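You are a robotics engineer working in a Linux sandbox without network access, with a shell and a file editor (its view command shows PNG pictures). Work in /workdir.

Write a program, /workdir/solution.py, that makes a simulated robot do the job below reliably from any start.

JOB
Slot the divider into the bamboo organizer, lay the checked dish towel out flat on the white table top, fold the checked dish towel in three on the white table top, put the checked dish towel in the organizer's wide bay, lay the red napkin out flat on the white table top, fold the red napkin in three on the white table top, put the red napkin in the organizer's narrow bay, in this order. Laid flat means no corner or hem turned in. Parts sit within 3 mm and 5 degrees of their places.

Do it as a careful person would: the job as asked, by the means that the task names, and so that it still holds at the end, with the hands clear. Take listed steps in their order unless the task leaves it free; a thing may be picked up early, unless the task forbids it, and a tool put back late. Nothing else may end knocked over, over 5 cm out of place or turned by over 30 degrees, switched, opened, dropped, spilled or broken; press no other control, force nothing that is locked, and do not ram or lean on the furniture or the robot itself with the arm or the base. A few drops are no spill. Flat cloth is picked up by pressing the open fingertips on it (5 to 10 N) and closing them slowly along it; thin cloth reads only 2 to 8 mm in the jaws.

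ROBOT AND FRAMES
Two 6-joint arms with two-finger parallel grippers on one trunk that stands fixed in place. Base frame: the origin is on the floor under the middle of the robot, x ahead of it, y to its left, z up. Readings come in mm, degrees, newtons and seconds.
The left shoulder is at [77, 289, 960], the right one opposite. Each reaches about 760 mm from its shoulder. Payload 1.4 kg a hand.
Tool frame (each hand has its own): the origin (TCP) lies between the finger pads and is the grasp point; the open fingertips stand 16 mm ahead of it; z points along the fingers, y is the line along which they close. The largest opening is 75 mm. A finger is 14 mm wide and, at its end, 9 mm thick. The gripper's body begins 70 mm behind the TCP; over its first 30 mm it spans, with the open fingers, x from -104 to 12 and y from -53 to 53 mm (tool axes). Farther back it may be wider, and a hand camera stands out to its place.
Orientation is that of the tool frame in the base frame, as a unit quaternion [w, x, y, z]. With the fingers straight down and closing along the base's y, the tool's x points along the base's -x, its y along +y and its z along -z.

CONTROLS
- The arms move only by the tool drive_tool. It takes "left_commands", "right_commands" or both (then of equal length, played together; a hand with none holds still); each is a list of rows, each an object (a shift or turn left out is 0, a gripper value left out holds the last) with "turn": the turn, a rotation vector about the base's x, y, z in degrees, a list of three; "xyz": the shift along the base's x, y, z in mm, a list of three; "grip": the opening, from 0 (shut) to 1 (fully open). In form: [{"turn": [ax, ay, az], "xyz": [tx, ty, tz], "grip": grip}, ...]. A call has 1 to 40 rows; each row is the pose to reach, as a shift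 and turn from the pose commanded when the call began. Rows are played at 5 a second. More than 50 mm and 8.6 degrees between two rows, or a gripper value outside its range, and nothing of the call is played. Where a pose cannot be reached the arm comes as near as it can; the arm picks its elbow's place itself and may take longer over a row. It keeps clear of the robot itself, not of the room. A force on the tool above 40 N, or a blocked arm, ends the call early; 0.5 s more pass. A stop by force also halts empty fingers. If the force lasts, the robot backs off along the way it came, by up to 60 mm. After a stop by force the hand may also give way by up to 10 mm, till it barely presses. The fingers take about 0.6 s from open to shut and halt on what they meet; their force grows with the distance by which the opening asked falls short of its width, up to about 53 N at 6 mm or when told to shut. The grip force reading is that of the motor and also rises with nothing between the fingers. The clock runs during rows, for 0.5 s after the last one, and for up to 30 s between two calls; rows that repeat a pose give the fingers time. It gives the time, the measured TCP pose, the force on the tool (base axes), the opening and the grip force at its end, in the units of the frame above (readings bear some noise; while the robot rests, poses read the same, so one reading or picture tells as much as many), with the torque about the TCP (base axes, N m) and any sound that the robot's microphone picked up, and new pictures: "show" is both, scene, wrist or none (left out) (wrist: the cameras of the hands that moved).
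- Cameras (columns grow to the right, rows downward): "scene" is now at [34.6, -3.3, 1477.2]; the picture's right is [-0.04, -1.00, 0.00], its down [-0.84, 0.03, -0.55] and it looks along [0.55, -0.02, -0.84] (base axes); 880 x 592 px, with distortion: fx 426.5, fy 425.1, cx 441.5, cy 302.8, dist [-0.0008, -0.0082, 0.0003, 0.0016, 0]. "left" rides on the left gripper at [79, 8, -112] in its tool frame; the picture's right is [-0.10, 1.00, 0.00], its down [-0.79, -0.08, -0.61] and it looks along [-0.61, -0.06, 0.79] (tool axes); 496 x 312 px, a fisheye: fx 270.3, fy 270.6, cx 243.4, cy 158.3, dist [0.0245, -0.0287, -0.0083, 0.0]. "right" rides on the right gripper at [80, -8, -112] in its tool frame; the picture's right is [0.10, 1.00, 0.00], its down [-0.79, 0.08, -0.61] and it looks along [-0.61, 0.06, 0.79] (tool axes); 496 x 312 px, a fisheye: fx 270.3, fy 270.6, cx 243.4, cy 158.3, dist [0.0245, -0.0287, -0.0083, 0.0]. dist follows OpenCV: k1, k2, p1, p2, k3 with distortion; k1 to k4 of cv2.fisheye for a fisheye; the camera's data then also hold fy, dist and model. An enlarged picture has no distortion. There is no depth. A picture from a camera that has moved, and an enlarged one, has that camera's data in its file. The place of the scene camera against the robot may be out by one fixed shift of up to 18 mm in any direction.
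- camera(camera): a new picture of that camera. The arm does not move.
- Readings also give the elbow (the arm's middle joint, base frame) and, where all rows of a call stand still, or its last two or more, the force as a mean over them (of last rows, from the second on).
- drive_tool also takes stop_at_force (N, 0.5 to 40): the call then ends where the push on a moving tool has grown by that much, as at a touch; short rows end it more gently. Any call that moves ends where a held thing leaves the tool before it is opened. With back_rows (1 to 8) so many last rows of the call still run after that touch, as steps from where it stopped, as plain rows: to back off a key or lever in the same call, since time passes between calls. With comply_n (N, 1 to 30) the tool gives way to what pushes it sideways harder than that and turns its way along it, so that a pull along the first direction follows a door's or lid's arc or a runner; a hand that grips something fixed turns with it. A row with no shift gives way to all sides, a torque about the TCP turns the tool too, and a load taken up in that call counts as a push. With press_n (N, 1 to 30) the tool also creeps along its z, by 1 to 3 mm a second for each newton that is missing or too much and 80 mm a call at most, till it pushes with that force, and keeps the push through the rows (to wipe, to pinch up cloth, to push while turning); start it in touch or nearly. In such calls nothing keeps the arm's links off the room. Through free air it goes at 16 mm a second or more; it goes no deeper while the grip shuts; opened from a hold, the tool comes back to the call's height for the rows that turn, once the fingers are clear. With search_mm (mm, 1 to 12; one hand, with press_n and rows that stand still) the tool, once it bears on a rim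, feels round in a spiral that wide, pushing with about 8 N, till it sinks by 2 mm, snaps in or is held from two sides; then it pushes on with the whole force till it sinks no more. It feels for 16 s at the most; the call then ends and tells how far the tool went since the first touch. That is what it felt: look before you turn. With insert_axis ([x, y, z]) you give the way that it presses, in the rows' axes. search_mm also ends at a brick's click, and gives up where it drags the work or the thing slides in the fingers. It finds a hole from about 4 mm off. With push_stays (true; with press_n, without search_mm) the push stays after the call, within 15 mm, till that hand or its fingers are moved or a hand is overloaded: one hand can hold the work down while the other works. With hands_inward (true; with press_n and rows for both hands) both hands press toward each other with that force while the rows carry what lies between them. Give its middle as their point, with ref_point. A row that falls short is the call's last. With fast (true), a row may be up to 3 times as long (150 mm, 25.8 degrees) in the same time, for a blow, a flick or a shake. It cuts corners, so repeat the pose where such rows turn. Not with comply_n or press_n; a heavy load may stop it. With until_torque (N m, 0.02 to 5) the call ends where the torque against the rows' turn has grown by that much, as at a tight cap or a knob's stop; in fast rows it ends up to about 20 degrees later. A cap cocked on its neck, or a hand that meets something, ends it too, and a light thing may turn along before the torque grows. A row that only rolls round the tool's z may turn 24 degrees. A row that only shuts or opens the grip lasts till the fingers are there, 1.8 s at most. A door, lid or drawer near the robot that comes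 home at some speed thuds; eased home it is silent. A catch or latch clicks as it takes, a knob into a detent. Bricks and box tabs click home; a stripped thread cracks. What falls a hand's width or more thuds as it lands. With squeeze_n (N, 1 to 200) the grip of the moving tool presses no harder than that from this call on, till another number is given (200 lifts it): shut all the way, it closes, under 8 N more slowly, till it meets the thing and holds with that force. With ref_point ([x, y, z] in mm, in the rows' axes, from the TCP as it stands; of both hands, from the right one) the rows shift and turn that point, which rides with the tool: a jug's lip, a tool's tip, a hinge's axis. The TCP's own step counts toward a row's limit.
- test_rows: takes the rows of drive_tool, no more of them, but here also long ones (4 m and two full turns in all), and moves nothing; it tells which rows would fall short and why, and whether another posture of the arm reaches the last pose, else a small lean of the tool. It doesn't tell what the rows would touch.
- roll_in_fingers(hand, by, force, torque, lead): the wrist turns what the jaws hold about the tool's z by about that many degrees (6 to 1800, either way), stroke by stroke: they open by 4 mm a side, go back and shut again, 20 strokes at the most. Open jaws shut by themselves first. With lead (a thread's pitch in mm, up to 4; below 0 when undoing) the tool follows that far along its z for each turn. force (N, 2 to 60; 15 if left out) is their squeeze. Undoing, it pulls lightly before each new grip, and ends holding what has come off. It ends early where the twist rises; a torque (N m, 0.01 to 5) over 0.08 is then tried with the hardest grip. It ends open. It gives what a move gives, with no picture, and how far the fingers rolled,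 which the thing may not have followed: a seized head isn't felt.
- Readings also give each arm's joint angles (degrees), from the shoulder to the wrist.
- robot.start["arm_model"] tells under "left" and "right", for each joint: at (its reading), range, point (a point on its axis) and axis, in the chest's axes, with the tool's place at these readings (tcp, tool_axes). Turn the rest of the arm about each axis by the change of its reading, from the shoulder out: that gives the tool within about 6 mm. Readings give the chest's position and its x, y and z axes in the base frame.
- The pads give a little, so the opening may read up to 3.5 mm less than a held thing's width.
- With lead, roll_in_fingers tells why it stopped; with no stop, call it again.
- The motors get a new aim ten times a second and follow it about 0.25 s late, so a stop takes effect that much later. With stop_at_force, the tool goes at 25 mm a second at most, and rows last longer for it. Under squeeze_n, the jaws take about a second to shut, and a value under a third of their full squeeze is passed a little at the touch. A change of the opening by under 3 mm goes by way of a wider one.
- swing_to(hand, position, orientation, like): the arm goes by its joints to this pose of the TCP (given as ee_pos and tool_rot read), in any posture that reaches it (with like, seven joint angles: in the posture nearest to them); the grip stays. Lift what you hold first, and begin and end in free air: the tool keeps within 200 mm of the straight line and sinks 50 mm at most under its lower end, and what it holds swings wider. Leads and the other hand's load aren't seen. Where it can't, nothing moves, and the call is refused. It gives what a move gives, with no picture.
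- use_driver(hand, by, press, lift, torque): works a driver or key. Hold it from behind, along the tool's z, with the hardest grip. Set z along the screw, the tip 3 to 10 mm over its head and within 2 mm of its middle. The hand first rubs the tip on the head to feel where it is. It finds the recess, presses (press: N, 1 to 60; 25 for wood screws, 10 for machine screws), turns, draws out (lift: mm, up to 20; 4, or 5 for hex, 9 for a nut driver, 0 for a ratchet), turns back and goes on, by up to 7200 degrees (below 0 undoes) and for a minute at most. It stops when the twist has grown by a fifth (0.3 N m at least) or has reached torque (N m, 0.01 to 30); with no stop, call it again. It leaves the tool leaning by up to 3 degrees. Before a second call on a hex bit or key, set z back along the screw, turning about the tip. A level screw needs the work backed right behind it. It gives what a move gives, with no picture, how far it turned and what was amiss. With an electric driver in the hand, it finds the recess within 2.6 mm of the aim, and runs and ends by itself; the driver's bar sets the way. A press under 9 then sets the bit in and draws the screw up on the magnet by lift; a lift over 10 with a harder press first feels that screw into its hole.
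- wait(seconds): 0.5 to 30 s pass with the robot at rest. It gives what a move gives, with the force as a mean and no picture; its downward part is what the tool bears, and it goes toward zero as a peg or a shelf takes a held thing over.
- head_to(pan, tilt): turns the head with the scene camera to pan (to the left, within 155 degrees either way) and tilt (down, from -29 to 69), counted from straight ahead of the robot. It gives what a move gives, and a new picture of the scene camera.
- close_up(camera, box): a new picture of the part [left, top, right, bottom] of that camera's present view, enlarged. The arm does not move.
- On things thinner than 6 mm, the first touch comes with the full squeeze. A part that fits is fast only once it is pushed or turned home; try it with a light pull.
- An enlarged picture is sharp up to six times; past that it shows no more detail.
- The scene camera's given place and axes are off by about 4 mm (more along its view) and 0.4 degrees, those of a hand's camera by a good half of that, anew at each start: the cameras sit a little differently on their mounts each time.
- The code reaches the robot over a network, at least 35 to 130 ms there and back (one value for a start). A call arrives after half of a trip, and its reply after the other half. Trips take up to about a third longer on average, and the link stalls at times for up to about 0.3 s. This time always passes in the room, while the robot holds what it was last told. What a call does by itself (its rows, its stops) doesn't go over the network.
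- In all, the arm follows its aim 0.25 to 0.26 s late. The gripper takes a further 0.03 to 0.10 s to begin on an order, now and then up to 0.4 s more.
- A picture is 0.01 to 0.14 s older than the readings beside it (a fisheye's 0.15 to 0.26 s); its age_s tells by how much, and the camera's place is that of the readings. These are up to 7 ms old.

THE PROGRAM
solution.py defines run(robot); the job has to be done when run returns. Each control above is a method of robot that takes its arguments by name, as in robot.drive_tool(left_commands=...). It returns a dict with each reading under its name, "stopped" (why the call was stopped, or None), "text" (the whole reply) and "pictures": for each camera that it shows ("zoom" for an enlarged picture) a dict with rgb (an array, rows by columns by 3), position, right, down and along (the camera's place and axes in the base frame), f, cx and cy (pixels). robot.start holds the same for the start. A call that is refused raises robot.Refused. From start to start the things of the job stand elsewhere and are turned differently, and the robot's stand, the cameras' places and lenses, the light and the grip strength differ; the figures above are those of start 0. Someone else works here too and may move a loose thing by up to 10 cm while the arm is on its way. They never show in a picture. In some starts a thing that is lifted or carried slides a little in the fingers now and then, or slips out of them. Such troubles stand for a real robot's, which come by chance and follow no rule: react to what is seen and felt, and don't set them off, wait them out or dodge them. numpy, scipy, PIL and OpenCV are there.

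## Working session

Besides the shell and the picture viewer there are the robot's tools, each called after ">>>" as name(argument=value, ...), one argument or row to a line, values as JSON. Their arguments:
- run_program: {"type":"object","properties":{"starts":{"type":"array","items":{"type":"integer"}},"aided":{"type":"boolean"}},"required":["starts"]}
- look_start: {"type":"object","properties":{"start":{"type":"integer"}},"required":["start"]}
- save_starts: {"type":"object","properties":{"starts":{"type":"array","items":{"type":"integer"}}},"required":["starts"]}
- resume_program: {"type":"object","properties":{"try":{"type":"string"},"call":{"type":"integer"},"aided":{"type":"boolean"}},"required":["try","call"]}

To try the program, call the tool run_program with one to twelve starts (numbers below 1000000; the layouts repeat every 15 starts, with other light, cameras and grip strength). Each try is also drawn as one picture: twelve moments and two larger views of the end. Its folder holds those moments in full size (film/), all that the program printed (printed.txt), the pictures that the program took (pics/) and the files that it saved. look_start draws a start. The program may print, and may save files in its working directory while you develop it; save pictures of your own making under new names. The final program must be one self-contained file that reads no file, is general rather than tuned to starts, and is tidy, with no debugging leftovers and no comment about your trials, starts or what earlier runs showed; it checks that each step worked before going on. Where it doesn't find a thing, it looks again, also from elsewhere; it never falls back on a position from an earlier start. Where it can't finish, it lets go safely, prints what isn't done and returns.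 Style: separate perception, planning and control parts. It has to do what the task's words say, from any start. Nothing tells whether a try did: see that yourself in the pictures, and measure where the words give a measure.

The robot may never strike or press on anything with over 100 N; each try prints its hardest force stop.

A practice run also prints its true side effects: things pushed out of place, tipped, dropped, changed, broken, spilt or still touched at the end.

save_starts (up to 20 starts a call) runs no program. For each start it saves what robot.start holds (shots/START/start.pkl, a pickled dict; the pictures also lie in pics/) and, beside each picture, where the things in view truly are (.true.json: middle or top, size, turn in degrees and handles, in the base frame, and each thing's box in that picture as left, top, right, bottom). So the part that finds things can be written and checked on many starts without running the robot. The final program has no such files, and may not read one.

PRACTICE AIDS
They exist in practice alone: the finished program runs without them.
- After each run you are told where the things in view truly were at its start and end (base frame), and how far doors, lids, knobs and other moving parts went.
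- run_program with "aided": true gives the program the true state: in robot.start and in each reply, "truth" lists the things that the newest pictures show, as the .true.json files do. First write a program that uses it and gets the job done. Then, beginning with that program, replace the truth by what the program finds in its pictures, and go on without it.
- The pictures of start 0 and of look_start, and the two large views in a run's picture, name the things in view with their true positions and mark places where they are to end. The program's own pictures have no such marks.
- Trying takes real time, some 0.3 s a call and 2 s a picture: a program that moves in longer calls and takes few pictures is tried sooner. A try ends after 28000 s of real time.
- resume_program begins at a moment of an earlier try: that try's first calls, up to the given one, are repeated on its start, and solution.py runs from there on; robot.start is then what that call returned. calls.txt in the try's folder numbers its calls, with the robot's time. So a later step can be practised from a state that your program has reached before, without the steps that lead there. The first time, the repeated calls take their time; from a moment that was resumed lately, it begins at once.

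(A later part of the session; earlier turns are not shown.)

```bash
cd /workdir; cat src/g_cloth.py src/h_run.py src/e_retry.py
```

```text
# ---------------------------------------------------------------------------------------------
# The job: flattening, folding and stowing a cloth
# ---------------------------------------------------------------------------------------------

def set_down(station, goals, press):
    """Lower the fingertips from just above these poses till they press on the cloth."""
    station.arms.move({hand: [goal.shifted(UP * height) for height in (12, 6)] for hand, goal in goals.items()}, [60, SLOW])
    station.arms.touch_down(goals, press)


def land(station, sighting, goals, opening, press, thickness=1.0):
    """Set fingertips on the cloth, see through the hands' cameras where they truly are, and mend that."""
    arms = station.arms
    arms.hover(goals, opening)
    set_down(station, goals, press)
    for hand in goals:
        pose, trim = arms.pose(hand), arms.errors[hand].trim
        sunk = station.level + thickness / 2 + 7 * abs(pose.rot[2, 0]) - pose.tip[2]
        trim[2] = np.clip(sunk, -8, 8)
        shift, likeness = match_views(sighting, arms.hand_picture(hand), arms.pose(hand), arms.opening(hand),
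                                      station.level + thickness)
        log('match', hand, shift, likeness, 'z', sunk, 'off', pose.tip[:2] - shift - goals[hand].tip[:2])  # dev
        if likeness < 0.45:
            raise Setback(f"the {sighting.cloth.name} is not where it was seen")
        if likeness > 0.75 and sunk > -12:
            trim[:2] = -shift
    astray = {hand: goal for hand, goal in goals.items() if norm((arms.pose(hand).tip - goal.tip)[:2]) > 4}
    if astray:
        arms.shift({hand: UP * 14 for hand in astray}, 60)
        set_down(station, astray, press)


def slide_cloth(station, sighting, ways, thickness=1.0, press=3.5):
    """Take the cloth along the table under the shut fingertips."""
    if ways is None:
        raise Setback(f"the {sighting.cloth.name} is out of reach")
    log('slide', {hand: (way[0].tip[:2] - D['off'][:2], way[-1].tip[:2] - D['off'][:2]) for hand, way in ways.items()})  # dev
    land(station, sighting, {hand: way[0] for hand, way in ways.items()}, 0, press, thickness)
    station.arms.slide(ways, press)


def pinch_up(station, sighting, pinches):
    """Pinch the cloth with each hand; a hand that gets nothing tries again."""
    arms = station.arms
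    for attempt, (roll, press) in enumerate(((0, 7), (-1.5, 9), (1.5, 9), (0, 12))):
        goals = {hand: pinch.pose(station.level + 0.5, roll) for hand, pinch in pinches.items()}
        if attempt:
            set_down(station, goals, press)
        else:
            land(station, sighting, goals, PLEAT_WIDTH, press)
        arms.gather(pinches, press)
        log('pinched', {hand: arms.opening(hand) for hand in pinches})  # dev
        pinches = {hand: pinch for hand, pinch in pinches.items() if arms.opening(hand) < 0.45}
        if not pinches:
            return
        arms.smooth_out(pinches)
    raise Setback(f"the fingers do not get hold of the {sighting.cloth.name}")


def flatten(station, cloth, tried):
    """Draw the corners out till the cloth lies flat in its place; gives it as last seen.

    What is still turned in then is let hang over the table's edge, where it falls open; a square cloth is turned
    to bring each of its hems there.
    """
    best, idle, hung = 0.0, 0, False
    for attempt in range(20):
        sighting, home = station.search(station.find_cloth, cloth), station.home(cloth)
        slack, sheet, scene = sighting.slack(), sighting.sheet, (station.level, station.obstacles)
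        placed = norm(sheet.corners() - home.corners()).max() < 20 and sheet.corners()[:, 0].min() > station.front + 3
        if slack < 5.5 + attempt / 4 and placed:
            return sighting
        idle, best = 0 if sighting.cover > best + 0.015 else idle + 1, max(best, sighting.cover)
        if attempt and not idle:
            tried.clear()
        squared = slack < 70 and abs(sighting.turned()) < 10
        ways = None
        if slack > 5.5 and (squared or (idle > 1 and sighting.cover > 0.7)):
            narrow = cloth.length - sheet.span > 18 and cloth.width - sheet.depth < 10
            if cloth.length == cloth.width and (narrow or hung and slack > 15):
                ways, hung = plan_quarter_turn(sighting, home, *scene), False
                log('edge turn', ways is not None)  # dev
            elif not hung or idle > 3:
                ways, hung, best = plan_edge_hang(sighting, home, *scene, station.front), True, 0.0
                log('edge hang', ways is not None)  # dev
        if not station.arms.can_follow(ways):
            choice = plan_slides(sighting, home, *scene, station.front, tried)
            corners, ways = next((slides for slides in choice if station.arms.can_follow(slides[1])), (None, None))
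            tried[corners] += 1
        slide_cloth(station, sighting, ways)
    raise Setback(f"the {cloth.name} does not lie flat")


def fold_in_three(station, sighting):
    """Lift the flat cloth by the crease after its left third and lay that on the right hem."""
    arms, sheet = station.arms, sighting.sheet
    rise, over = fold_arc(sheet.span / 3)
    pinches = next((pinches for pinches in plan_crease_holds(sighting, station.level, station.obstacles)[:40]
                    if arms.can_follow({hand: [pinches[hand].pose(station.level)] + way
                                        for hand, way in carrying(pinches, sheet, rise + over, station.level).items()})), None)
    if pinches is None:
        raise Setback(f"the hands cannot reach both ends of the {sighting.cloth.name}'s crease")
    log('fold', {h: (p.spot - D['off'][:2], round(p.yaw), p.pitch) for h, p in pinches.items()})  # dev
    pinch_up(station, sighting, pinches)
    arms.move(carrying(pinches, sheet, rise, station.level), 70, hold=1)
    arms.move(carrying(pinches, sheet, over, station.level), 70, hold=1)
    log('end', {h: (arms.pose(h).tip - D['off'], round(np.degrees(np.arcsin(arms.pose(h).rot[2, 1]))), arms.opening(h)) for h in SIDE})  # dev
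    [snap(arms, hand, 'end') for hand in SIDE]  # dev
    arms.stand(SIDE, 2, dict.fromkeys(SIDE, 20))
    arms.move(carrying(pinches, sheet, over[-1] + np.array([(-30, 0, 0), (-34, 35, 0)]), station.level), 60)


def take_strip(station, sighting):
    """Let the folded strip's end jut over the table's edge and clamp all its layers there; gives the place on the edge."""
    arms, sheet = station.arms, sighting.sheet
    slide_cloth(station, sighting, plan_overhang(sighting, station.level, station.obstacles, station.front), thickness=6)
    edge = at_height([station.front, sheet.centre[1]], station.level)
    poses, widths = scooping(edge)
    arms.move({"right": [arms.pose("right").shifted(UP * 25), poses[0]]}, CARRY, {"right": FULL_OPENING})
    arms.move({"right": poses[1:2]}, 60, hold=2)
    snap(arms, 'right', 'dip')  # dev
    arms.move({"right": poses[2:3]}, SLOW, hold=2)
    arms.work_through("right", poses[2:], widths[2:])
    snap(arms, 'right', 'clamp'); log('clamped', arms.opening('right'))  # dev
    if arms.opening("right") < 2.0:
        raise Setback(f"the fingers do not get hold of the folded {sighting.cloth.name}")
    return edge


def stow(station, sighting):
    """Take the folded strip by its near end and lay it into its bay."""
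    arms, cloth = station.arms, sighting.cloth
    station.find_organizer()
    edge = take_strip(station, sighting)
    tail = station.look_for(station.find_cloth, cloth, 4).line[:, 0]
    hanging = np.clip(np.percentile(tail, 92) - arms.pose("right").tip[0], cloth.width - 70, cloth.width - 20)
    log('hanging', np.percentile(tail, 92) - arms.pose("right").tip[0], 'bite', cloth.width - hanging)  # dev
    arms.move({"right": stowing_ways(edge, cloth, hanging, station.bay(cloth), station.level)[0]}, 100, hold=2)
    arms.errors["right"].trim[:] = 0
    for _ in range(3):
        _, crossing, laying, wiping = stowing_ways(edge, cloth, hanging, station.bay(cloth), station.level)
        arms.move({"right": crossing}, CARRY, hold=2)
        if station.organizer_stays():
            break
        arms.move({"right": crossing[:1]}, CARRY, hold=2)
        station.look_for(station.find_organizer)
    snap(arms, 'right', 'hang'); log('hang', arms.opening('right'))  # dev
    arms.move({"right": laying[:4]}, CARRY, hold=2); snap(arms, 'right', 'low')  # dev
    arms.move({"right": laying[4:5]}, 80); snap(arms, 'right', 'mid'); laying = laying[5:]  # dev
    arms.move({"right": laying}, 80, hold=2)
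    log('laid', arms.pose('right').tip - D['off'], arms.opening('right')); snap(arms, 'right', 'laid')  # dev
    arms.stand(["right"], 3, {"right": 22})
    snap(arms, 'right', 'open'); zoom(station, 'open', (320, -480), (680, -160))  # dev
    arms.move({"right": wiping}, 60)
    snap(arms, 'right', 'wiped')  # dev


def nudge(station, sighting, shift):
    """Draw a strip along the floor of its bay."""
    ways = plan_nudge(sighting, station.bay(sighting.cloth), shift, station.level)
    if ways is None:
        raise Setback(f"the fingers cannot reach the {sighting.cloth.name} in its bay")
    station.arms.hover({"right": ways["right"][0]}, 0)
    set_down(station, {"right": ways["right"][0]}, 3.5)
    station.arms.slide(ways, 3.5, 40)


def put_away(station, cloth, done):
    """Look how the cloth lies and take the step that this calls for, till it lies folded in its bay."""
    reason, nudges, tried = "it does not come to lie well", 0, Counter()
    for _ in range(12):
        try:
            sighting = station.search(station.find_cloth, cloth, 6)
            station.find_organizer()
            if done[cloth] and station.bay(cloth).beyond(sighting.middle) < 0:
                sighting = station.find_cloth(cloth, ORGANIZER_FLOOR + 4)
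                shift = misplacement(sighting, station.bay(cloth))
                zoom(station, 'done', (320, -480), (680, -160)); log(truth(cloth.name))  # dev
                if shift is None or nudges == 3:
                    done[cloth] = 3
                    return
                nudges += 1
                nudge(station, sighting, shift)
            elif done[cloth] and sighting.fold_error() < 22:
                done[cloth] = 2
                keep(station, 'fold' + cloth.name[0])  # dev
                stow(station, sighting)
            else:
                done[cloth] = 0
                sighting = flatten(station, cloth, tried)
                done[cloth] = 1
                keep(station, 'flat' + cloth.name[0])  # dev
                fold_in_three(station, sighting)
        except Setback as setback:
            reason = setback
            let_go(station)
    raise Setback(reason)


def run(robot):
    station, done = Station(robot), Counter()
    try:
        get_ready(station)
        slot_divider(station)
        done["divider"] = 1
        keep(station, 's0')  # dev
        for cloth in (TOWEL, NAPKIN):
            put_away(station, cloth, done)
        print("Done: the divider is in its slot, and both cloths lie folded in their bays.")
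    except Setback as setback:
        with suppress(Setback):
            let_go(station)
        left = ["slot the divider"][done["divider"]:]
        for cloth in (TOWEL, NAPKIN):
            left += [f"{step} the {cloth.name}" for step in ("lay flat", "fold", "stow")][done[cloth]:]
        print(f"Stopped, as {setback}. Not done: {', '.join(left)}.")


def let_go(station):
    """Lower whatever the hands hold to just over what lies below, open them and draw back."""
    arms = station.arms
    holding = [hand for hand in SIDE if 0.45 < arms.opening(hand) < 15]
    if holding:
        with suppress(Setback):
            arms.move({hand: [lowered(arms.pose(hand), station.level, station.obstacles)] for hand in holding}, 80)
        arms.stand(holding, 3, dict.fromkeys(holding, 30), heed_slips=False)
    arms.park()


def retry(station, count, step, *arguments):
    """Try a step up to `count` times, letting go in between."""
    for _ in range(count - 1):
        try:
            return step(station, *arguments)
        except Setback:
            let_go(station)
    return step(station, *arguments)
```

```bash
cd /workdir; cat src/a_base.py src/c_plan.py
```

```text
"""Slot the divider into the organizer, then flatten, fold in three and stow the towel and the napkin.

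Parts: geometry, the arm model, perception, planning, control, and the job that ties them together.
Lengths are in mm, angles in degrees, forces in newtons, all in the base frame.
"""
import re
from collections import Counter
from contextlib import suppress
from dataclasses import dataclass
from itertools import combinations, permutations, product, takewhile

import cv2
import numpy as np
from scipy import ndimage, optimize
from scipy.spatial.transform import Rotation

SIDE = {"left": 1.0, "right": -1.0}
OTHER = {"left": "right", "right": "left"}
UP = np.array([0.0, 0.0, 1.0])


class Setback(Exception):
    """A step did not work; the caller may look again and retry."""


# ---------------------------------------------------------------------------------------------
# Geometry
# ---------------------------------------------------------------------------------------------

def norm(v):
    return np.linalg.norm(v, axis=-1)


def unit(v):
    v = np.asarray(v, float)
    return v / np.maximum(norm(v), 1e-9)[..., None]


def heading(angle):
    """The level unit vector (x, y) with this bearing."""
    return np.array([np.cos(np.radians(angle)), np.sin(np.radians(angle))])


def bearing(v):
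    return np.degrees(np.arctan2(v[1], v[0]))


def wrap(angle, period=360.0):
    return (angle + period / 2) % period - period / 2


def leftward(v):
    return np.array([-v[1], v[0]])


def at_height(xy, z):
    return np.array([xy[0], xy[1], z], float)


def turn(axis, angle):
    return Rotation.from_rotvec(unit(axis) * angle, degrees=True).as_matrix()


def turn_between(start, end):
    """The rotation vector that takes one orientation to another."""
    return Rotation.from_matrix(end @ start.T).as_rotvec(degrees=True)


# ---------------------------------------------------------------------------------------------
# Arm model
# ---------------------------------------------------------------------------------------------

FINGER_REACH = 16.0
FULL_OPENING = 75.0
FOOT = {hand: np.array([60.0, 300.0 * side, 960.0]) for hand, side in SIDE.items()}
SHOULDER_OFFSET, UPPER_ARM, FOREARM, FOREARM_KINK, WRIST_LINK = 20.0, 264.0, 252.3, 13.8, 74.1
STAND_FRONT, STAND_TOP = 172.0, 850.0
WRIST_TO_TCP = np.array([44.0, 0.0, 166.3])
JOINT_LOW = np.array([-148.0, -88.0, 28.0, -88.0, 2.0, -118.0])
JOINT_HIGH = np.array([173.0, 118.0, 175.0, 84.0, 178.0, 118.0])
# Balls (x, y, z, radius in the tool frame) that cover the fingers, the gripper and its camera.
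HAND_BALLS = np.array([
    [0, 0, 0, 18], [-8, 0, -32, 32], [-20, 25, -78, 36], [-20, -25, -78, 36], [-72, 22, -85, 36],
    [-72, -22, -85, 36], [-50, 22, -52, 29], [-50, -22, -52, 29], [-44, 0, -128, 38], [35, 0, -105, 18],
    [82, 0, -114, 22]], float)
# A finger's outline: height over the tip, reach toward the tool's -x, thickness.
FINGER_OUTLINE = np.array([[0, 7, 4], [10, 15, 6], [20, 23, 8], [30, 32, 12], [40, 41, 16], [48, 49, 20],
                           [55, 60, 23], [62, 77, 26], [68, 100, 28]], float)


@dataclass
class Pose:
    """A hand's fingertip point and tool orientation."""
    tip: np.ndarray
    rot: np.ndarray

    @property
    def tcp(self):
        return self.tip - FINGER_REACH * self.rot[:, 2]

    def shifted(self, shift):
        return Pose(self.tip + shift, self.rot)

    def turned(self, axis, angle):
        return Pose(self.tip, turn(axis, angle) @ self.rot)

    def toward(self, other, share):
        part = Rotation.from_rotvec(turn_between(self.rot, other.rot) * share, degrees=True)
        return Pose(self.tip + (other.tip - self.tip) * share, part.as_matrix() @ self.rot)


def pointing(yaw=0.0, pitch=0.0, roll=0.0):
    """Fingers down, facing `yaw`; `pitch` swings them that way and `roll` to its left."""
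    facing = Rotation.from_euler("ZXY", [yaw, roll, -pitch], degrees=True)
    return facing.as_matrix() @ np.diag([-1.0, 1.0, -1.0])


def azimuth(hand, point):
    return bearing(np.asarray(point)[:2] - FOOT[hand][:2])


def posture(hand, pose):
    """Joint angles and link points for a pose, or None where the arm is too short."""
    wrist = pose.tcp - pose.rot @ WRIST_TO_TCP
    swing = azimuth(hand, wrist)
    out, across = at_height(heading(swing), 0), at_height(heading(swing + 90), 0)
    fingers = pose.rot[:, 2]
    dip = np.arctan2(fingers @ out, fingers[2]) % (2 * np.pi)
    along = np.sin(dip) * out + np.cos(dip) * UP
    front = np.sin(dip) * UP - np.cos(dip) * out
    shoulder, knuckle = FOOT[hand] + SHOULDER_OFFSET * out, wrist - WRIST_LINK * along
    span = knuckle - shoulder
    cosine = (span @ span - UPPER_ARM ** 2 - FOREARM ** 2) / (2 * UPPER_ARM * FOREARM)
    if abs(cosine) > 1:
        return None
    bend = np.arccos(cosine)
    lift = np.arctan2(span @ out, span[2]) - np.arctan2(FOREARM * np.sin(bend), UPPER_ARM + FOREARM * cosine)
    elbow = shoulder + UPPER_ARM * (np.sin(lift) * out + np.cos(lift) * UP)
    angles = np.degrees([0, lift, bend, dip - lift - bend, np.arccos(np.clip(fingers @ across, -1, 1)),
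                         np.arctan2(pose.rot[:, 1] @ front, -pose.rot[:, 0] @ front)])
    angles += [-SIDE[hand] * swing, 0, FOREARM_KINK, -FOREARM_KINK, 0, 0]
    over = np.cos(lift + bend) * -out + np.sin(lift + bend) * UP
    return angles, (shoulder, elbow, elbow + 55 * over, knuckle, wrist, front)


def joint_room(hand, pose):
    """Degrees left to the nearest joint limit; negative where the pose is out of reach."""
    found = posture(hand, pose)
    return -99.0 if found is None else min((found[0] - JOINT_LOW).min(), (JOINT_HIGH - found[0]).min())


def stand_room(pose):
    """How far the hand's camera keeps from the crossbar of the robot's stand."""
    x, _, z = pose.tcp + pose.rot @ HAND_BALLS[-1, :3]
    return max(x - STAND_FRONT, z - STAND_TOP) - HAND_BALLS[-1, 3]


def within_reach(hand, pose, room=3.0):
    """The pose with the fingers leant just as far as the stand and the arm's length need."""
    for _ in range(30):
        if stand_room(pose) > 3:
            break
        pose = pose.turned([0, 1, 0], 1.0)
    axis = at_height(heading(azimuth(hand, pose.tip) - 90), 0)
    for lean in np.arange(0.0, 80.0, 1.5):
        leant = pose.turned(axis, lean)
        if joint_room(hand, leant) >= room:
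            return leant
    return pose


def hand_balls(pose):
    return np.c_[pose.tcp + HAND_BALLS[:, :3] @ pose.rot.T, HAND_BALLS[:, 3]]


def hand_points(pose, opening):
    """Points on the outline of the fingers and on the camera's underside."""
    points = [[x, way * (opening / 2 + thickness), -height] for height, reach, thickness in FINGER_OUTLINE
              for x in (7, -reach / 2, -reach) for way in (-1, 1)]
    points += [[x, y, z] for x, z in ((82, -122), (99, -139)) for y in (-22, 22)]
    return pose.tip + np.array(points) @ pose.rot.T


def arm_balls(hand, pose):
    """Balls (x, y, z, radius) that cover the whole arm."""
    found = posture(hand, pose)
    if found is None:
        return hand_balls(pose)
    shoulder, elbow, crest, knuckle, wrist, front = found[1]
    links = [(shoulder, elbow, 52, 6), (crest, knuckle, 46, 6), (wrist, wrist + 72 * front, 36, 3)]
    balls = [np.c_[np.linspace(a, b, count), np.full(count, radius)] for a, b, radius, count in links]
    return np.vstack(balls + [hand_balls(pose)])


def gap_between(first, second):
    """The least distance between two sets of balls."""
    return (norm(first[:, None, :3] - second[None, :, :3]) - first[:, None, 3] - second[None, :, 3]).min()


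def arm_gap(poses):
    return gap_between(*(arm_balls(hand, poses[hand]) for hand in SIDE))


class ArmErrors:
    """How a hand's true pose, in the frame that the scene camera measures in, differs from its reading.

    The model is an offset for each joint, a shift of the whole arm and a shift of the hand.
    """
    SPREAD = np.array([0.5, 0.15, 0.15, 3.0, 2.5, 4.0, 10.0, 10.0, 10.0, 0.4, 0.4, 0.4])

    def __init__(self, hand):
        self.hand = hand
        self.values = np.zeros(len(self.SPREAD))
        self.trim = np.zeros(3)
        self.camera = np.zeros(3)

    def effects(self, pose):
        """The shift and turn of the fingertips for a unit of each model value."""
        shoulder, elbow, _, knuckle, wrist, front = posture(self.hand, within_reach(self.hand, pose, -20))[1]
        across = at_height(heading(azimuth(self.hand, wrist) + 90), 0)
        joints = [(FOOT[self.hand], UP), (shoulder, across), (elbow, across), (knuckle, across),
                  (wrist, front), (wrist, pose.rot[:, 2])]
        turning = [np.r_[np.radians(np.cross(axis, pose.tip - point)), axis] for point, axis in joints]
        return np.c_[np.transpose(turning), np.eye(6, 3), np.eye(6, 3) @ pose.rot]

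    def correct(self, pose, sign=1.0):
        """The true pose for a reading; with sign -1, the reading for a true pose."""
        error = self.effects(pose) @ self.values + np.r_[self.trim, 0, 0, 0]
        return displaced(pose, sign * error)


def displaced(pose, error):
    return Pose(pose.tip + error[:3], Rotation.from_rotvec(error[3:], degrees=True).as_matrix() @ pose.rot)


# ---------------------------------------------------------------------------------------------
# Planning
# ---------------------------------------------------------------------------------------------

JOINT_MARGIN, MOST_FACING = 10.0, 125.0
SLIDE_INSET, STRETCH, HEEL, TRAIL = 15.5, 4.5, 5.0, 8.0
PLEAT_WIDTH, PLEAT_INSET, FOLD_LEAN = 56.0, 13.0, 28.0
OVERHANG = 18.0
WAITING = np.array([330.0, -480.0])
HOVER = 22.0
PARKED = {hand: Pose(np.array([250.0, 400.0 * side, 1005.0]), pointing(25 * side, 5)) for hand, side in SIDE.items()}


def leant_apart(ways, gap=22.0):
    """The waypoints with each hand leant to its own side just as far as the arms need to pass each other."""
    def leant(poses, lean):
        return {hand: pose.turned([1, 0, 0], -SIDE[hand] * lean) for hand, pose in poses.items()}

    if len(ways) < 2:
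        return ways
    steps = [dict(zip(ways, poses)) for poses in zip(*ways.values())]
    leans = [next((lean for lean in range(0, 24, 3) if arm_gap(
        {hand: within_reach(hand, pose) for hand, pose in leant(poses, lean).items()}) > gap), 24) for poses in steps]
    steps = [leant(poses, lean) for poses, lean in zip(steps, ndimage.maximum_filter1d(leans, 3))]
    return {hand: [poses[hand] for poses in steps] for hand in ways}


def exits(poses):
    """Ways up from these poses and out to the hands' own sides, the plainest first."""
    for rise, aside in product((80.0, 35.0), (0.0, 90.0)):
        ways = {}
        for hand, pose in poses.items():
            top = pose.shifted(UP * rise)
            out = at_height(heading(azimuth(hand, pose.tip) + 90 * SIDE[hand]), 0.3) * aside
            ways[hand] = [top, top.shifted(out)]
        yield leant_apart(ways)


def ways_down(goals):
    """Ways to come down on these poses from above, the plainest first."""
    return ({hand: ways[hand][::-1] + [goal] for hand, goal in goals.items()} for ways in exits(goals))


def ways_out(poses):
    """Ways from these poses to the parked ones, the plainest first."""
    high = all(pose.tip[2] > PARKED[hand].tip[2] - 100 for hand, pose in poses.items())
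    return ({hand: ways[hand] + [PARKED[hand]] for hand in poses}
            for ways in [{hand: [pose, pose] for hand, pose in poses.items()}] * high + list(exits(poses)))


def clearance(pose, opening, obstacles):
    return min([box.distance(hand_points(pose, opening)).min() for box in obstacles], default=99.0)


def lowered(pose, level, obstacles):
    """The pose brought down to just over the table, or over what stands on it there."""
    while pose.tip[2] > level + 25 and clearance(pose.shifted(-5 * UP), 30, obstacles) > 12:
        pose = pose.shifted(-5 * UP)
    return pose


def home_sheet(cloth, organizer, rest, front):
    """Where a cloth is to lie flat: beside the organizer, between the table's front edge and the divider's rest."""
    near = np.clip(rest.corners()[:, 0].min() - 18 - cloth.width, front + 8, front + 25 + (TOWEL.width - cloth.width) / 2)
    middle = organizer.corners()[:, 1].max() + 41 + TOWEL.length / 2 + (TOWEL.length - cloth.length) / 4
    return Sheet(np.array([near + cloth.width / 2, middle]), 0.0, cloth.width, cloth.length)


def slide_way(hand, places, level, obstacles):
    """The hand's poses with its fingertips at these places, for as far as it can follow them."""
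    def fits(pose):
        return (joint_room(hand, pose) >= JOINT_MARGIN and pose.rot[2, 2] < -np.cos(np.radians(37))
                and clearance(pose, 0, obstacles) > 5)

    def pose_at(place, twist):
        facing = np.clip(azimuth(hand, place) + twist, -MOST_FACING, MOST_FACING)
        pose = within_reach(hand, Pose(at_height(place, level), pointing(facing, 12)), JOINT_MARGIN + 2)
        return pose.shifted(at_height(HEEL * unit(pose.rot[:2, 2]), 0))

    return max((list(takewhile(fits, (pose_at(place, twist) for place in places))) for twist in (0, 45, -45, 90, -90)), key=len)


def side_by_side(ways):
    """The ways brought to one length and leant apart; None where the arms cannot follow them together."""
    count = max(len(way) for way in ways.values())
    ways = leant_apart({hand: way + way[-1:] * (count - len(way)) for hand, way in ways.items()}, 30)
    apart = len(ways) == 1 or all(arm_gap(dict(zip(ways, poses))) > 25 for poses in zip(*ways.values()))
    return ways if apart and all(joint_room(hand, pose) > JOINT_MARGIN / 2 for hand in ways for pose in ways[hand]) else None


def spans(corners):
    return norm(corners[:, None] - corners)


def disorder(corners, goal):
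    """How far four corners are from lying spread out at those of the goal."""
    return np.clip(spans(goal) - spans(corners), 0, None).sum() / 2 + 0.4 * norm(corners - goal).sum()


def dragged(corners, shifts, goal):
    """Where the corners come to lie when some are shifted and draw the others after them."""
    corners, lengths = corners.copy(), spans(goal)
    for _ in range(8):
        for i, shift in shifts.items():
            corners[i] += shift / 8
        for i, j in permutations(range(4), 2):
            if i not in shifts and norm(corners[i] - corners[j]) > lengths[i, j]:
                corners[i] = corners[j] + unit(corners[i] - corners[j]) * lengths[i, j]
    return corners


def plan_slides(sighting, home, level, obstacles, front, tried):
    """Ways on which fingertips draw one or two corners home, those that spread the cloth most first.

    `tried` counts how often each choice of corners has been used in vain.
    """
    outward = [unit(ahead * home.ahead + across * home.across) for ahead, across in Sheet.SIGNS]
    corners = [sighting.corner_toward(heading(bearing(way) + sighting.turned())) for way in outward]
    points, goal, ways = np.array([corner.point for corner in corners]), home.corners(), {}
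    for hand, i in product(SIDE, range(4)):
        start = sighting.inset(corners[i].point, -corners[i].outward, SLIDE_INSET)
        end = goal[i] + np.sqrt(2) * (STRETCH - SLIDE_INSET) * outward[i]
        if start[0] > front + 8:
            ways[hand, i] = slide_way(hand, np.linspace(start, end, 11), level, obstacles)

    def worth(keys):
        shifts = {i: (goal[i] - points[i]) * (len(ways[hand, i]) - 1) / 10 for hand, i in keys}
        doubt = sum(max(corners[i].flaw - 1.2, 0) * min(norm(shift), 100) / 2 for i, shift in shifts.items())
        strain = np.mean([norm(ways[key][0].tip - FOOT[key[0]]) for key in keys]) / 150
        return (4 * len(keys) - disorder(dragged(points, shifts, goal), goal) - doubt - strain
                - 15 * tried[frozenset(shifts)])

    singles = [key for key in ways if ways[key]]
    pairs = [(a, b) for a, b in combinations(singles, 2) if a[0] != b[0] and norm(points[a[1]] - points[b[1]]) > 100]
    for keys in sorted([(key,) for key in singles] + pairs, key=worth, reverse=True):
        yield frozenset(i for _, i in keys), side_by_side({key[0]: ways[key] for key in keys})


def plan_edge_hang(sighting, home, level, obstacles, front):
    """Ways on which fingertips push most of the cloth over the table's edge and draw it home again, or None."""
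    sheet, ways, behind, inside = sighting.sheet, {}, 60.0, 24.0
    for hand, side in SIDE.items():
        start = sighting.inset(sheet.point(sheet.depth / 2 - behind, side * sheet.span / 2), -side * sheet.across, inside)
        back = home.point(home.depth / 2 - behind + TRAIL, side * (home.span / 2 - inside + 2))
        out = [front + 24, back[1]]
        places = np.vstack([np.linspace(start, out, 7), np.linspace(out, back, 7)[1:]])
        ways[hand] = slide_way(hand, places, level, obstacles)
        if len(ways[hand]) < len(places):
            return None
    return side_by_side(ways)


def plan_quarter_turn(sighting, home, level, obstacles):
    """Ways on which fingertips near two opposite corners swing the cloth round till its left hem is the near one, or None."""
    sheet, ways, shares = sighting.sheet, {}, np.linspace(0, 1, 9)
    drift = home.point(-5, -40) - sheet.centre
    for hand, side in SIDE.items():
        spoke = sheet.point(side * 0.36 * sheet.depth, side * 0.36 * sheet.span) - sheet.centre
        places = [sheet.centre + share * drift + norm(spoke) * heading(bearing(spoke) + share * (94 - sheet.yaw))
                  for share in shares]
        ways[hand] = slide_way(hand, places, level, obstacles)
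        if len(ways[hand]) < len(places):
            return None
    return side_by_side(ways)


@dataclass
class Pinch:
    """Open fingertips come down on both sides of `spot` and close across the bearing `yaw`."""
    spot: np.ndarray
    yaw: float
    pitch: float
    cost: float = 0.0

    def pose(self, height, roll=0.0):
        return Pose(at_height(self.spot, height), pointing(self.yaw, self.pitch, roll))


def pinch_options(hand, spot, facing, level, obstacles, slant=30.0):
    """The ways in which a hand that faces about this bearing can pinch at a spot, the easiest first."""
    options = []
    for skew, pitch in product(np.arange(-slant, slant + 1, 15.0), np.arange(2.0, 38.5, 6.0)):
        pinch = Pinch(np.asarray(spot, float), facing + skew, pitch)
        pose = pinch.pose(level)
        if min(joint_room(hand, pose), joint_room(hand, pinch.pose(level + 25))) < JOINT_MARGIN or stand_room(pose) < 4:
            continue
        room = clearance(pose, PLEAT_WIDTH, obstacles)
        if room > 3:
            pinch.cost = (skew / 15) ** 2 + ((pitch - 28) / 25) ** 2 + max(12 - room, 0) / 12
            options.append(pinch)
    return sorted(options, key=lambda pinch: pinch.cost)


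def plan_crease_holds(sighting, level, obstacles):
    """Pairs of pinches at both ends of the crease a third of the way in from the cloth's left hem, the easiest first."""
    sheet, pairs = sighting.sheet, []
    spots = [sighting.inset(sheet.point(end * sheet.depth / 2, sheet.span / 6), -end * sheet.ahead, PLEAT_INSET) + 3 * sheet.ahead
             for end in (-1, 1)]
    for order in permutations(spots):
        options = [[(pinch, arm_balls(hand, pinch.pose(level + 10))) for pinch in pinch_options(hand, spot, sheet.yaw, level, obstacles)]
                   for hand, spot in zip(SIDE, order)]
        for (left, left_balls), (right, right_balls) in product(*options):
            gap = gap_between(left_balls, right_balls)
            if gap > 14:
                pairs.append((left.cost + right.cost + (max(34 - gap, 0) / 11) ** 2, {"left": left, "right": right}))
    return [pinches for _, pinches in sorted(pairs, key=lambda pair: pair[0])]


def fold_arc(panel):
    """Places (to the left, up, lean) through which the held crease rises by a panel and goes over onto the right hem.

    The rise draws the right hem some way after it, which keeps the end of the arc within reach.
    """
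    height, fold = panel - 3, 10 - 0.28 * panel
    rise = [(0.0, 30.0, 6.0), (10.0, height, 14.0)]
    over = [(fold, height, 18.0), (fold - 0.5 * height, 0.87 * height, 22.0),
            (fold - 0.87 * (height - 8), 0.5 * height, 26.0), (fold - height + 8, 13.0, FOLD_LEAN)]
    return rise, over


def carrying(pinches, sheet, places, level):
    """The hands' ways with the cloth taut between them, through places counted from the pinches.

    The hands lean to the right by up to the given angle, as far as their reach and the other arm allow.
    """
    middle = np.mean([pinch.spot for pinch in pinches.values()], axis=0)
    ways = {hand: [] for hand in pinches}
    for aside, up, most in places:
        poses = {hand: pinch.pose(level + up).shifted(at_height(aside * sheet.across + 2 * unit(pinch.spot - middle), 0))
                 for hand, pinch in pinches.items()}
        for hand in ("right", "left"):
            choice = [poses[hand].turned(at_height(sheet.ahead, 0), lean) for lean in np.arange(most, -30.0, -3.0)]
            poses[hand] = max(choice, key=lambda pose: 5 * min(joint_room(hand, pose), JOINT_MARGIN)
                              + (hand == "left") * min(arm_gap({**poses, hand: pose}), 26))
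            ways[hand].append(poses[hand])
    return ways


def plan_overhang(sighting, level, obstacles, front):
    """The way on which the right fingertips square the folded strip and draw its end out over the table's edge, or None."""
    sheet, behind = sighting.sheet, 55.0
    start = sighting.inset(sheet.point(-sheet.depth / 2, 0), sheet.ahead, 0) + behind * sheet.ahead
    end = [front - OVERHANG - TRAIL + behind, sheet.centre[1]]
    way = slide_way("right", np.linspace(start, end, 3), level, obstacles)
    if len(way) < 3:
        return None
    return {"right": [Pose(pose.tip, way[0].turned(UP, -sheet.yaw * i / 2).rot) for i, pose in enumerate(way)]}


def scooping(edge):
    """Poses and openings by which the near finger dips below the table's edge, comes up under the strip and clamps it."""
    poses, widths = [], []
    for ahead, up, width, roll in ((-33, 45, 75, 25), (-33, -19, 75, 25), (-10, -21, 75, 31), (-8, -7, 55, 31),
                                   (-5, 6, 30, 31), (0, 10, 12, 31), (4, 11, 0, 31)):
        rot = pointing(90, 0, -roll)
        poses.append(Pose(edge + [ahead, 0, up] - rot[:, 1] * width / 2, rot))
        widths.append(width)
    return poses, widths


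def stowing_ways(edge, cloth, hanging, bay, level):
    """Lift the strip by its end, let it down before the table, draw it in over the bay's near wall and wipe the held end flat.

    `hanging` is the strip's length from the fingertips on. Its layers spring apart as it hangs; the wall shuts them again.
    """
    def holding(point, yaw, least_roll):
        choice = [Pose(point, pointing(yaw + across, 0, -roll)) for across in (90, 82, 74) for roll in np.arange(least_roll, 60.0, 2.0)]
        return max(choice, key=lambda pose: min(joint_room("right", pose), JOINT_MARGIN))

    def in_line(ahead, height, least_roll=0):
        return holding(at_height(bay.point(ahead, 0), level + height), bay.yaw, least_roll)

    wall, end = -bay.depth / 2, hanging - cloth.width / 2
    before = min(wall - 30, (edge[:2] - bay.centre)[0] - 42)
    rising = [holding(edge + [ahead, 0, height], 0, 31) for ahead, height in ((10, 0.3 * hanging), (60, hanging + 20))]
    crossing = [holding(edge + [50, -30, hanging + 75], 0, 31), in_line(wall - 20, hanging + 75, 24)]
    laying = [in_line(before + 10, hanging + 50), in_line(before, hanging), in_line(before, 120), in_line(wall - 40, 98, -20),
              in_line(wall + 60, 92, -20), in_line(end - 70, 55, -10), in_line(end - 20, 30), in_line(end, 20)]
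    wiping = [in_line(min(end + 35, -wall - 36), height) for height in (26, 90)]
    return rising, crossing, laying, wiping


def plan_nudge(sighting, bay, shift, level):
    """The way on which the right fingertips draw a strip that lies in its bay by this shift, or None."""
    height = DIVIDER_SIZE[2] + ORGANIZER_FLOOR
    walls = [Box.standing(bay.point(ahead * bay.depth, across * bay.span), level, bay.yaw, np.array([bay.depth, bay.span, height]))
             for ahead, across in ((1, 0), (-1, 0), (0, 1), (0, -1))]
    for lead in np.arange(85.0, 0.0, -15.0):
        start = bay.point((sighting.sheet.centre - bay.centre) @ bay.ahead + lead * unit(shift) @ bay.ahead, 0)
        way = slide_way("right", np.linspace(start, start + shift + TRAIL / 2 * unit(shift), 3), level + 8, walls)
        if len(way) == 3:
            return {"right": way}
    return None


@dataclass
class DividerGrasp:
    """The open hand at the divider's top edge, the shut hand, and the divider as it then stands."""
    open_pose: Pose
    shut_pose: Pose
    divider: Box


def plan_divider_grasp(divider):
    """Grip the top edge near its middle; where the arm must lean across the divider, this tips toward the hand."""
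    along = at_height(heading(wrap(divider.yaw - 50, 180) + 50), 0)
    away, yaw = np.cross(along, UP), bearing(along)
    leans = [turn(-along, lean) for lean in range(0, 58, 2)]
    best = np.inf, None
    for pitch, offset in product((28.0, 20.0), (0.0, 12.0, 24.0)):
        rot, top = pointing(yaw, pitch), divider.point([0, 0, DIVIDER_SIZE[2] / 2]) - along * offset
        hinge = top - away * REST_SIZE[1] / 2 - UP * (DIVIDER_SIZE[2] + REST_FLOOR)
        opened = [Pose(top - lean @ (13 * UP + 10 * (lean @ away)[2] * away), lean @ rot) for lean in leans]
        shut = [Pose(hinge + lean @ (top - 23 * UP - hinge), lean @ rot) for lean in leans]
        first, second = (next((i for i, pose in enumerate(poses) if joint_room("right", pose) > 5), np.inf)
                         for poses in (opened, shut))
        if first + second + offset / 10 < best[0]:
            tipped = Box(hinge + leans[second] @ (divider.centre - hinge), leans[second] @ turn(UP, yaw), DIVIDER_SIZE)
            best = first + second + offset / 10, DividerGrasp(opened[first], shut[second], tipped)
    return best[1]


def entering(seat, depth, tilt=4.5):
    """The tilted divider on its slanting way into the slot, with its near, lower corner `depth` under the rim.

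    That corner enters between the ribs and meets the near wall before the far end comes down.
    """
    corner, gap = DIVIDER_SIZE * [-0.5, 0, -0.5], 3.2 - min(depth, 28) / 3.6
    return seat.moved([gap + ORGANIZER_WALL - ORGANIZER_SIZE[0] / 2, 0, corner[2] + RIM - depth], pitch=-tilt).moved(-corner)


class Carried:
    """A box in a hand."""

    def __init__(self, pose, box):
        self.offset, self.rot, self.size = (box.centre - pose.tip) @ pose.rot, pose.rot.T @ box.rot, box.size

    def box(self, pose):
        return Box(pose.tip + pose.rot @ self.offset, pose.rot @ self.rot, self.size)

    def pose(self, box):
        rot = box.rot @ self.rot.T
        return Pose(box.centre - rot @ self.offset, rot)
```

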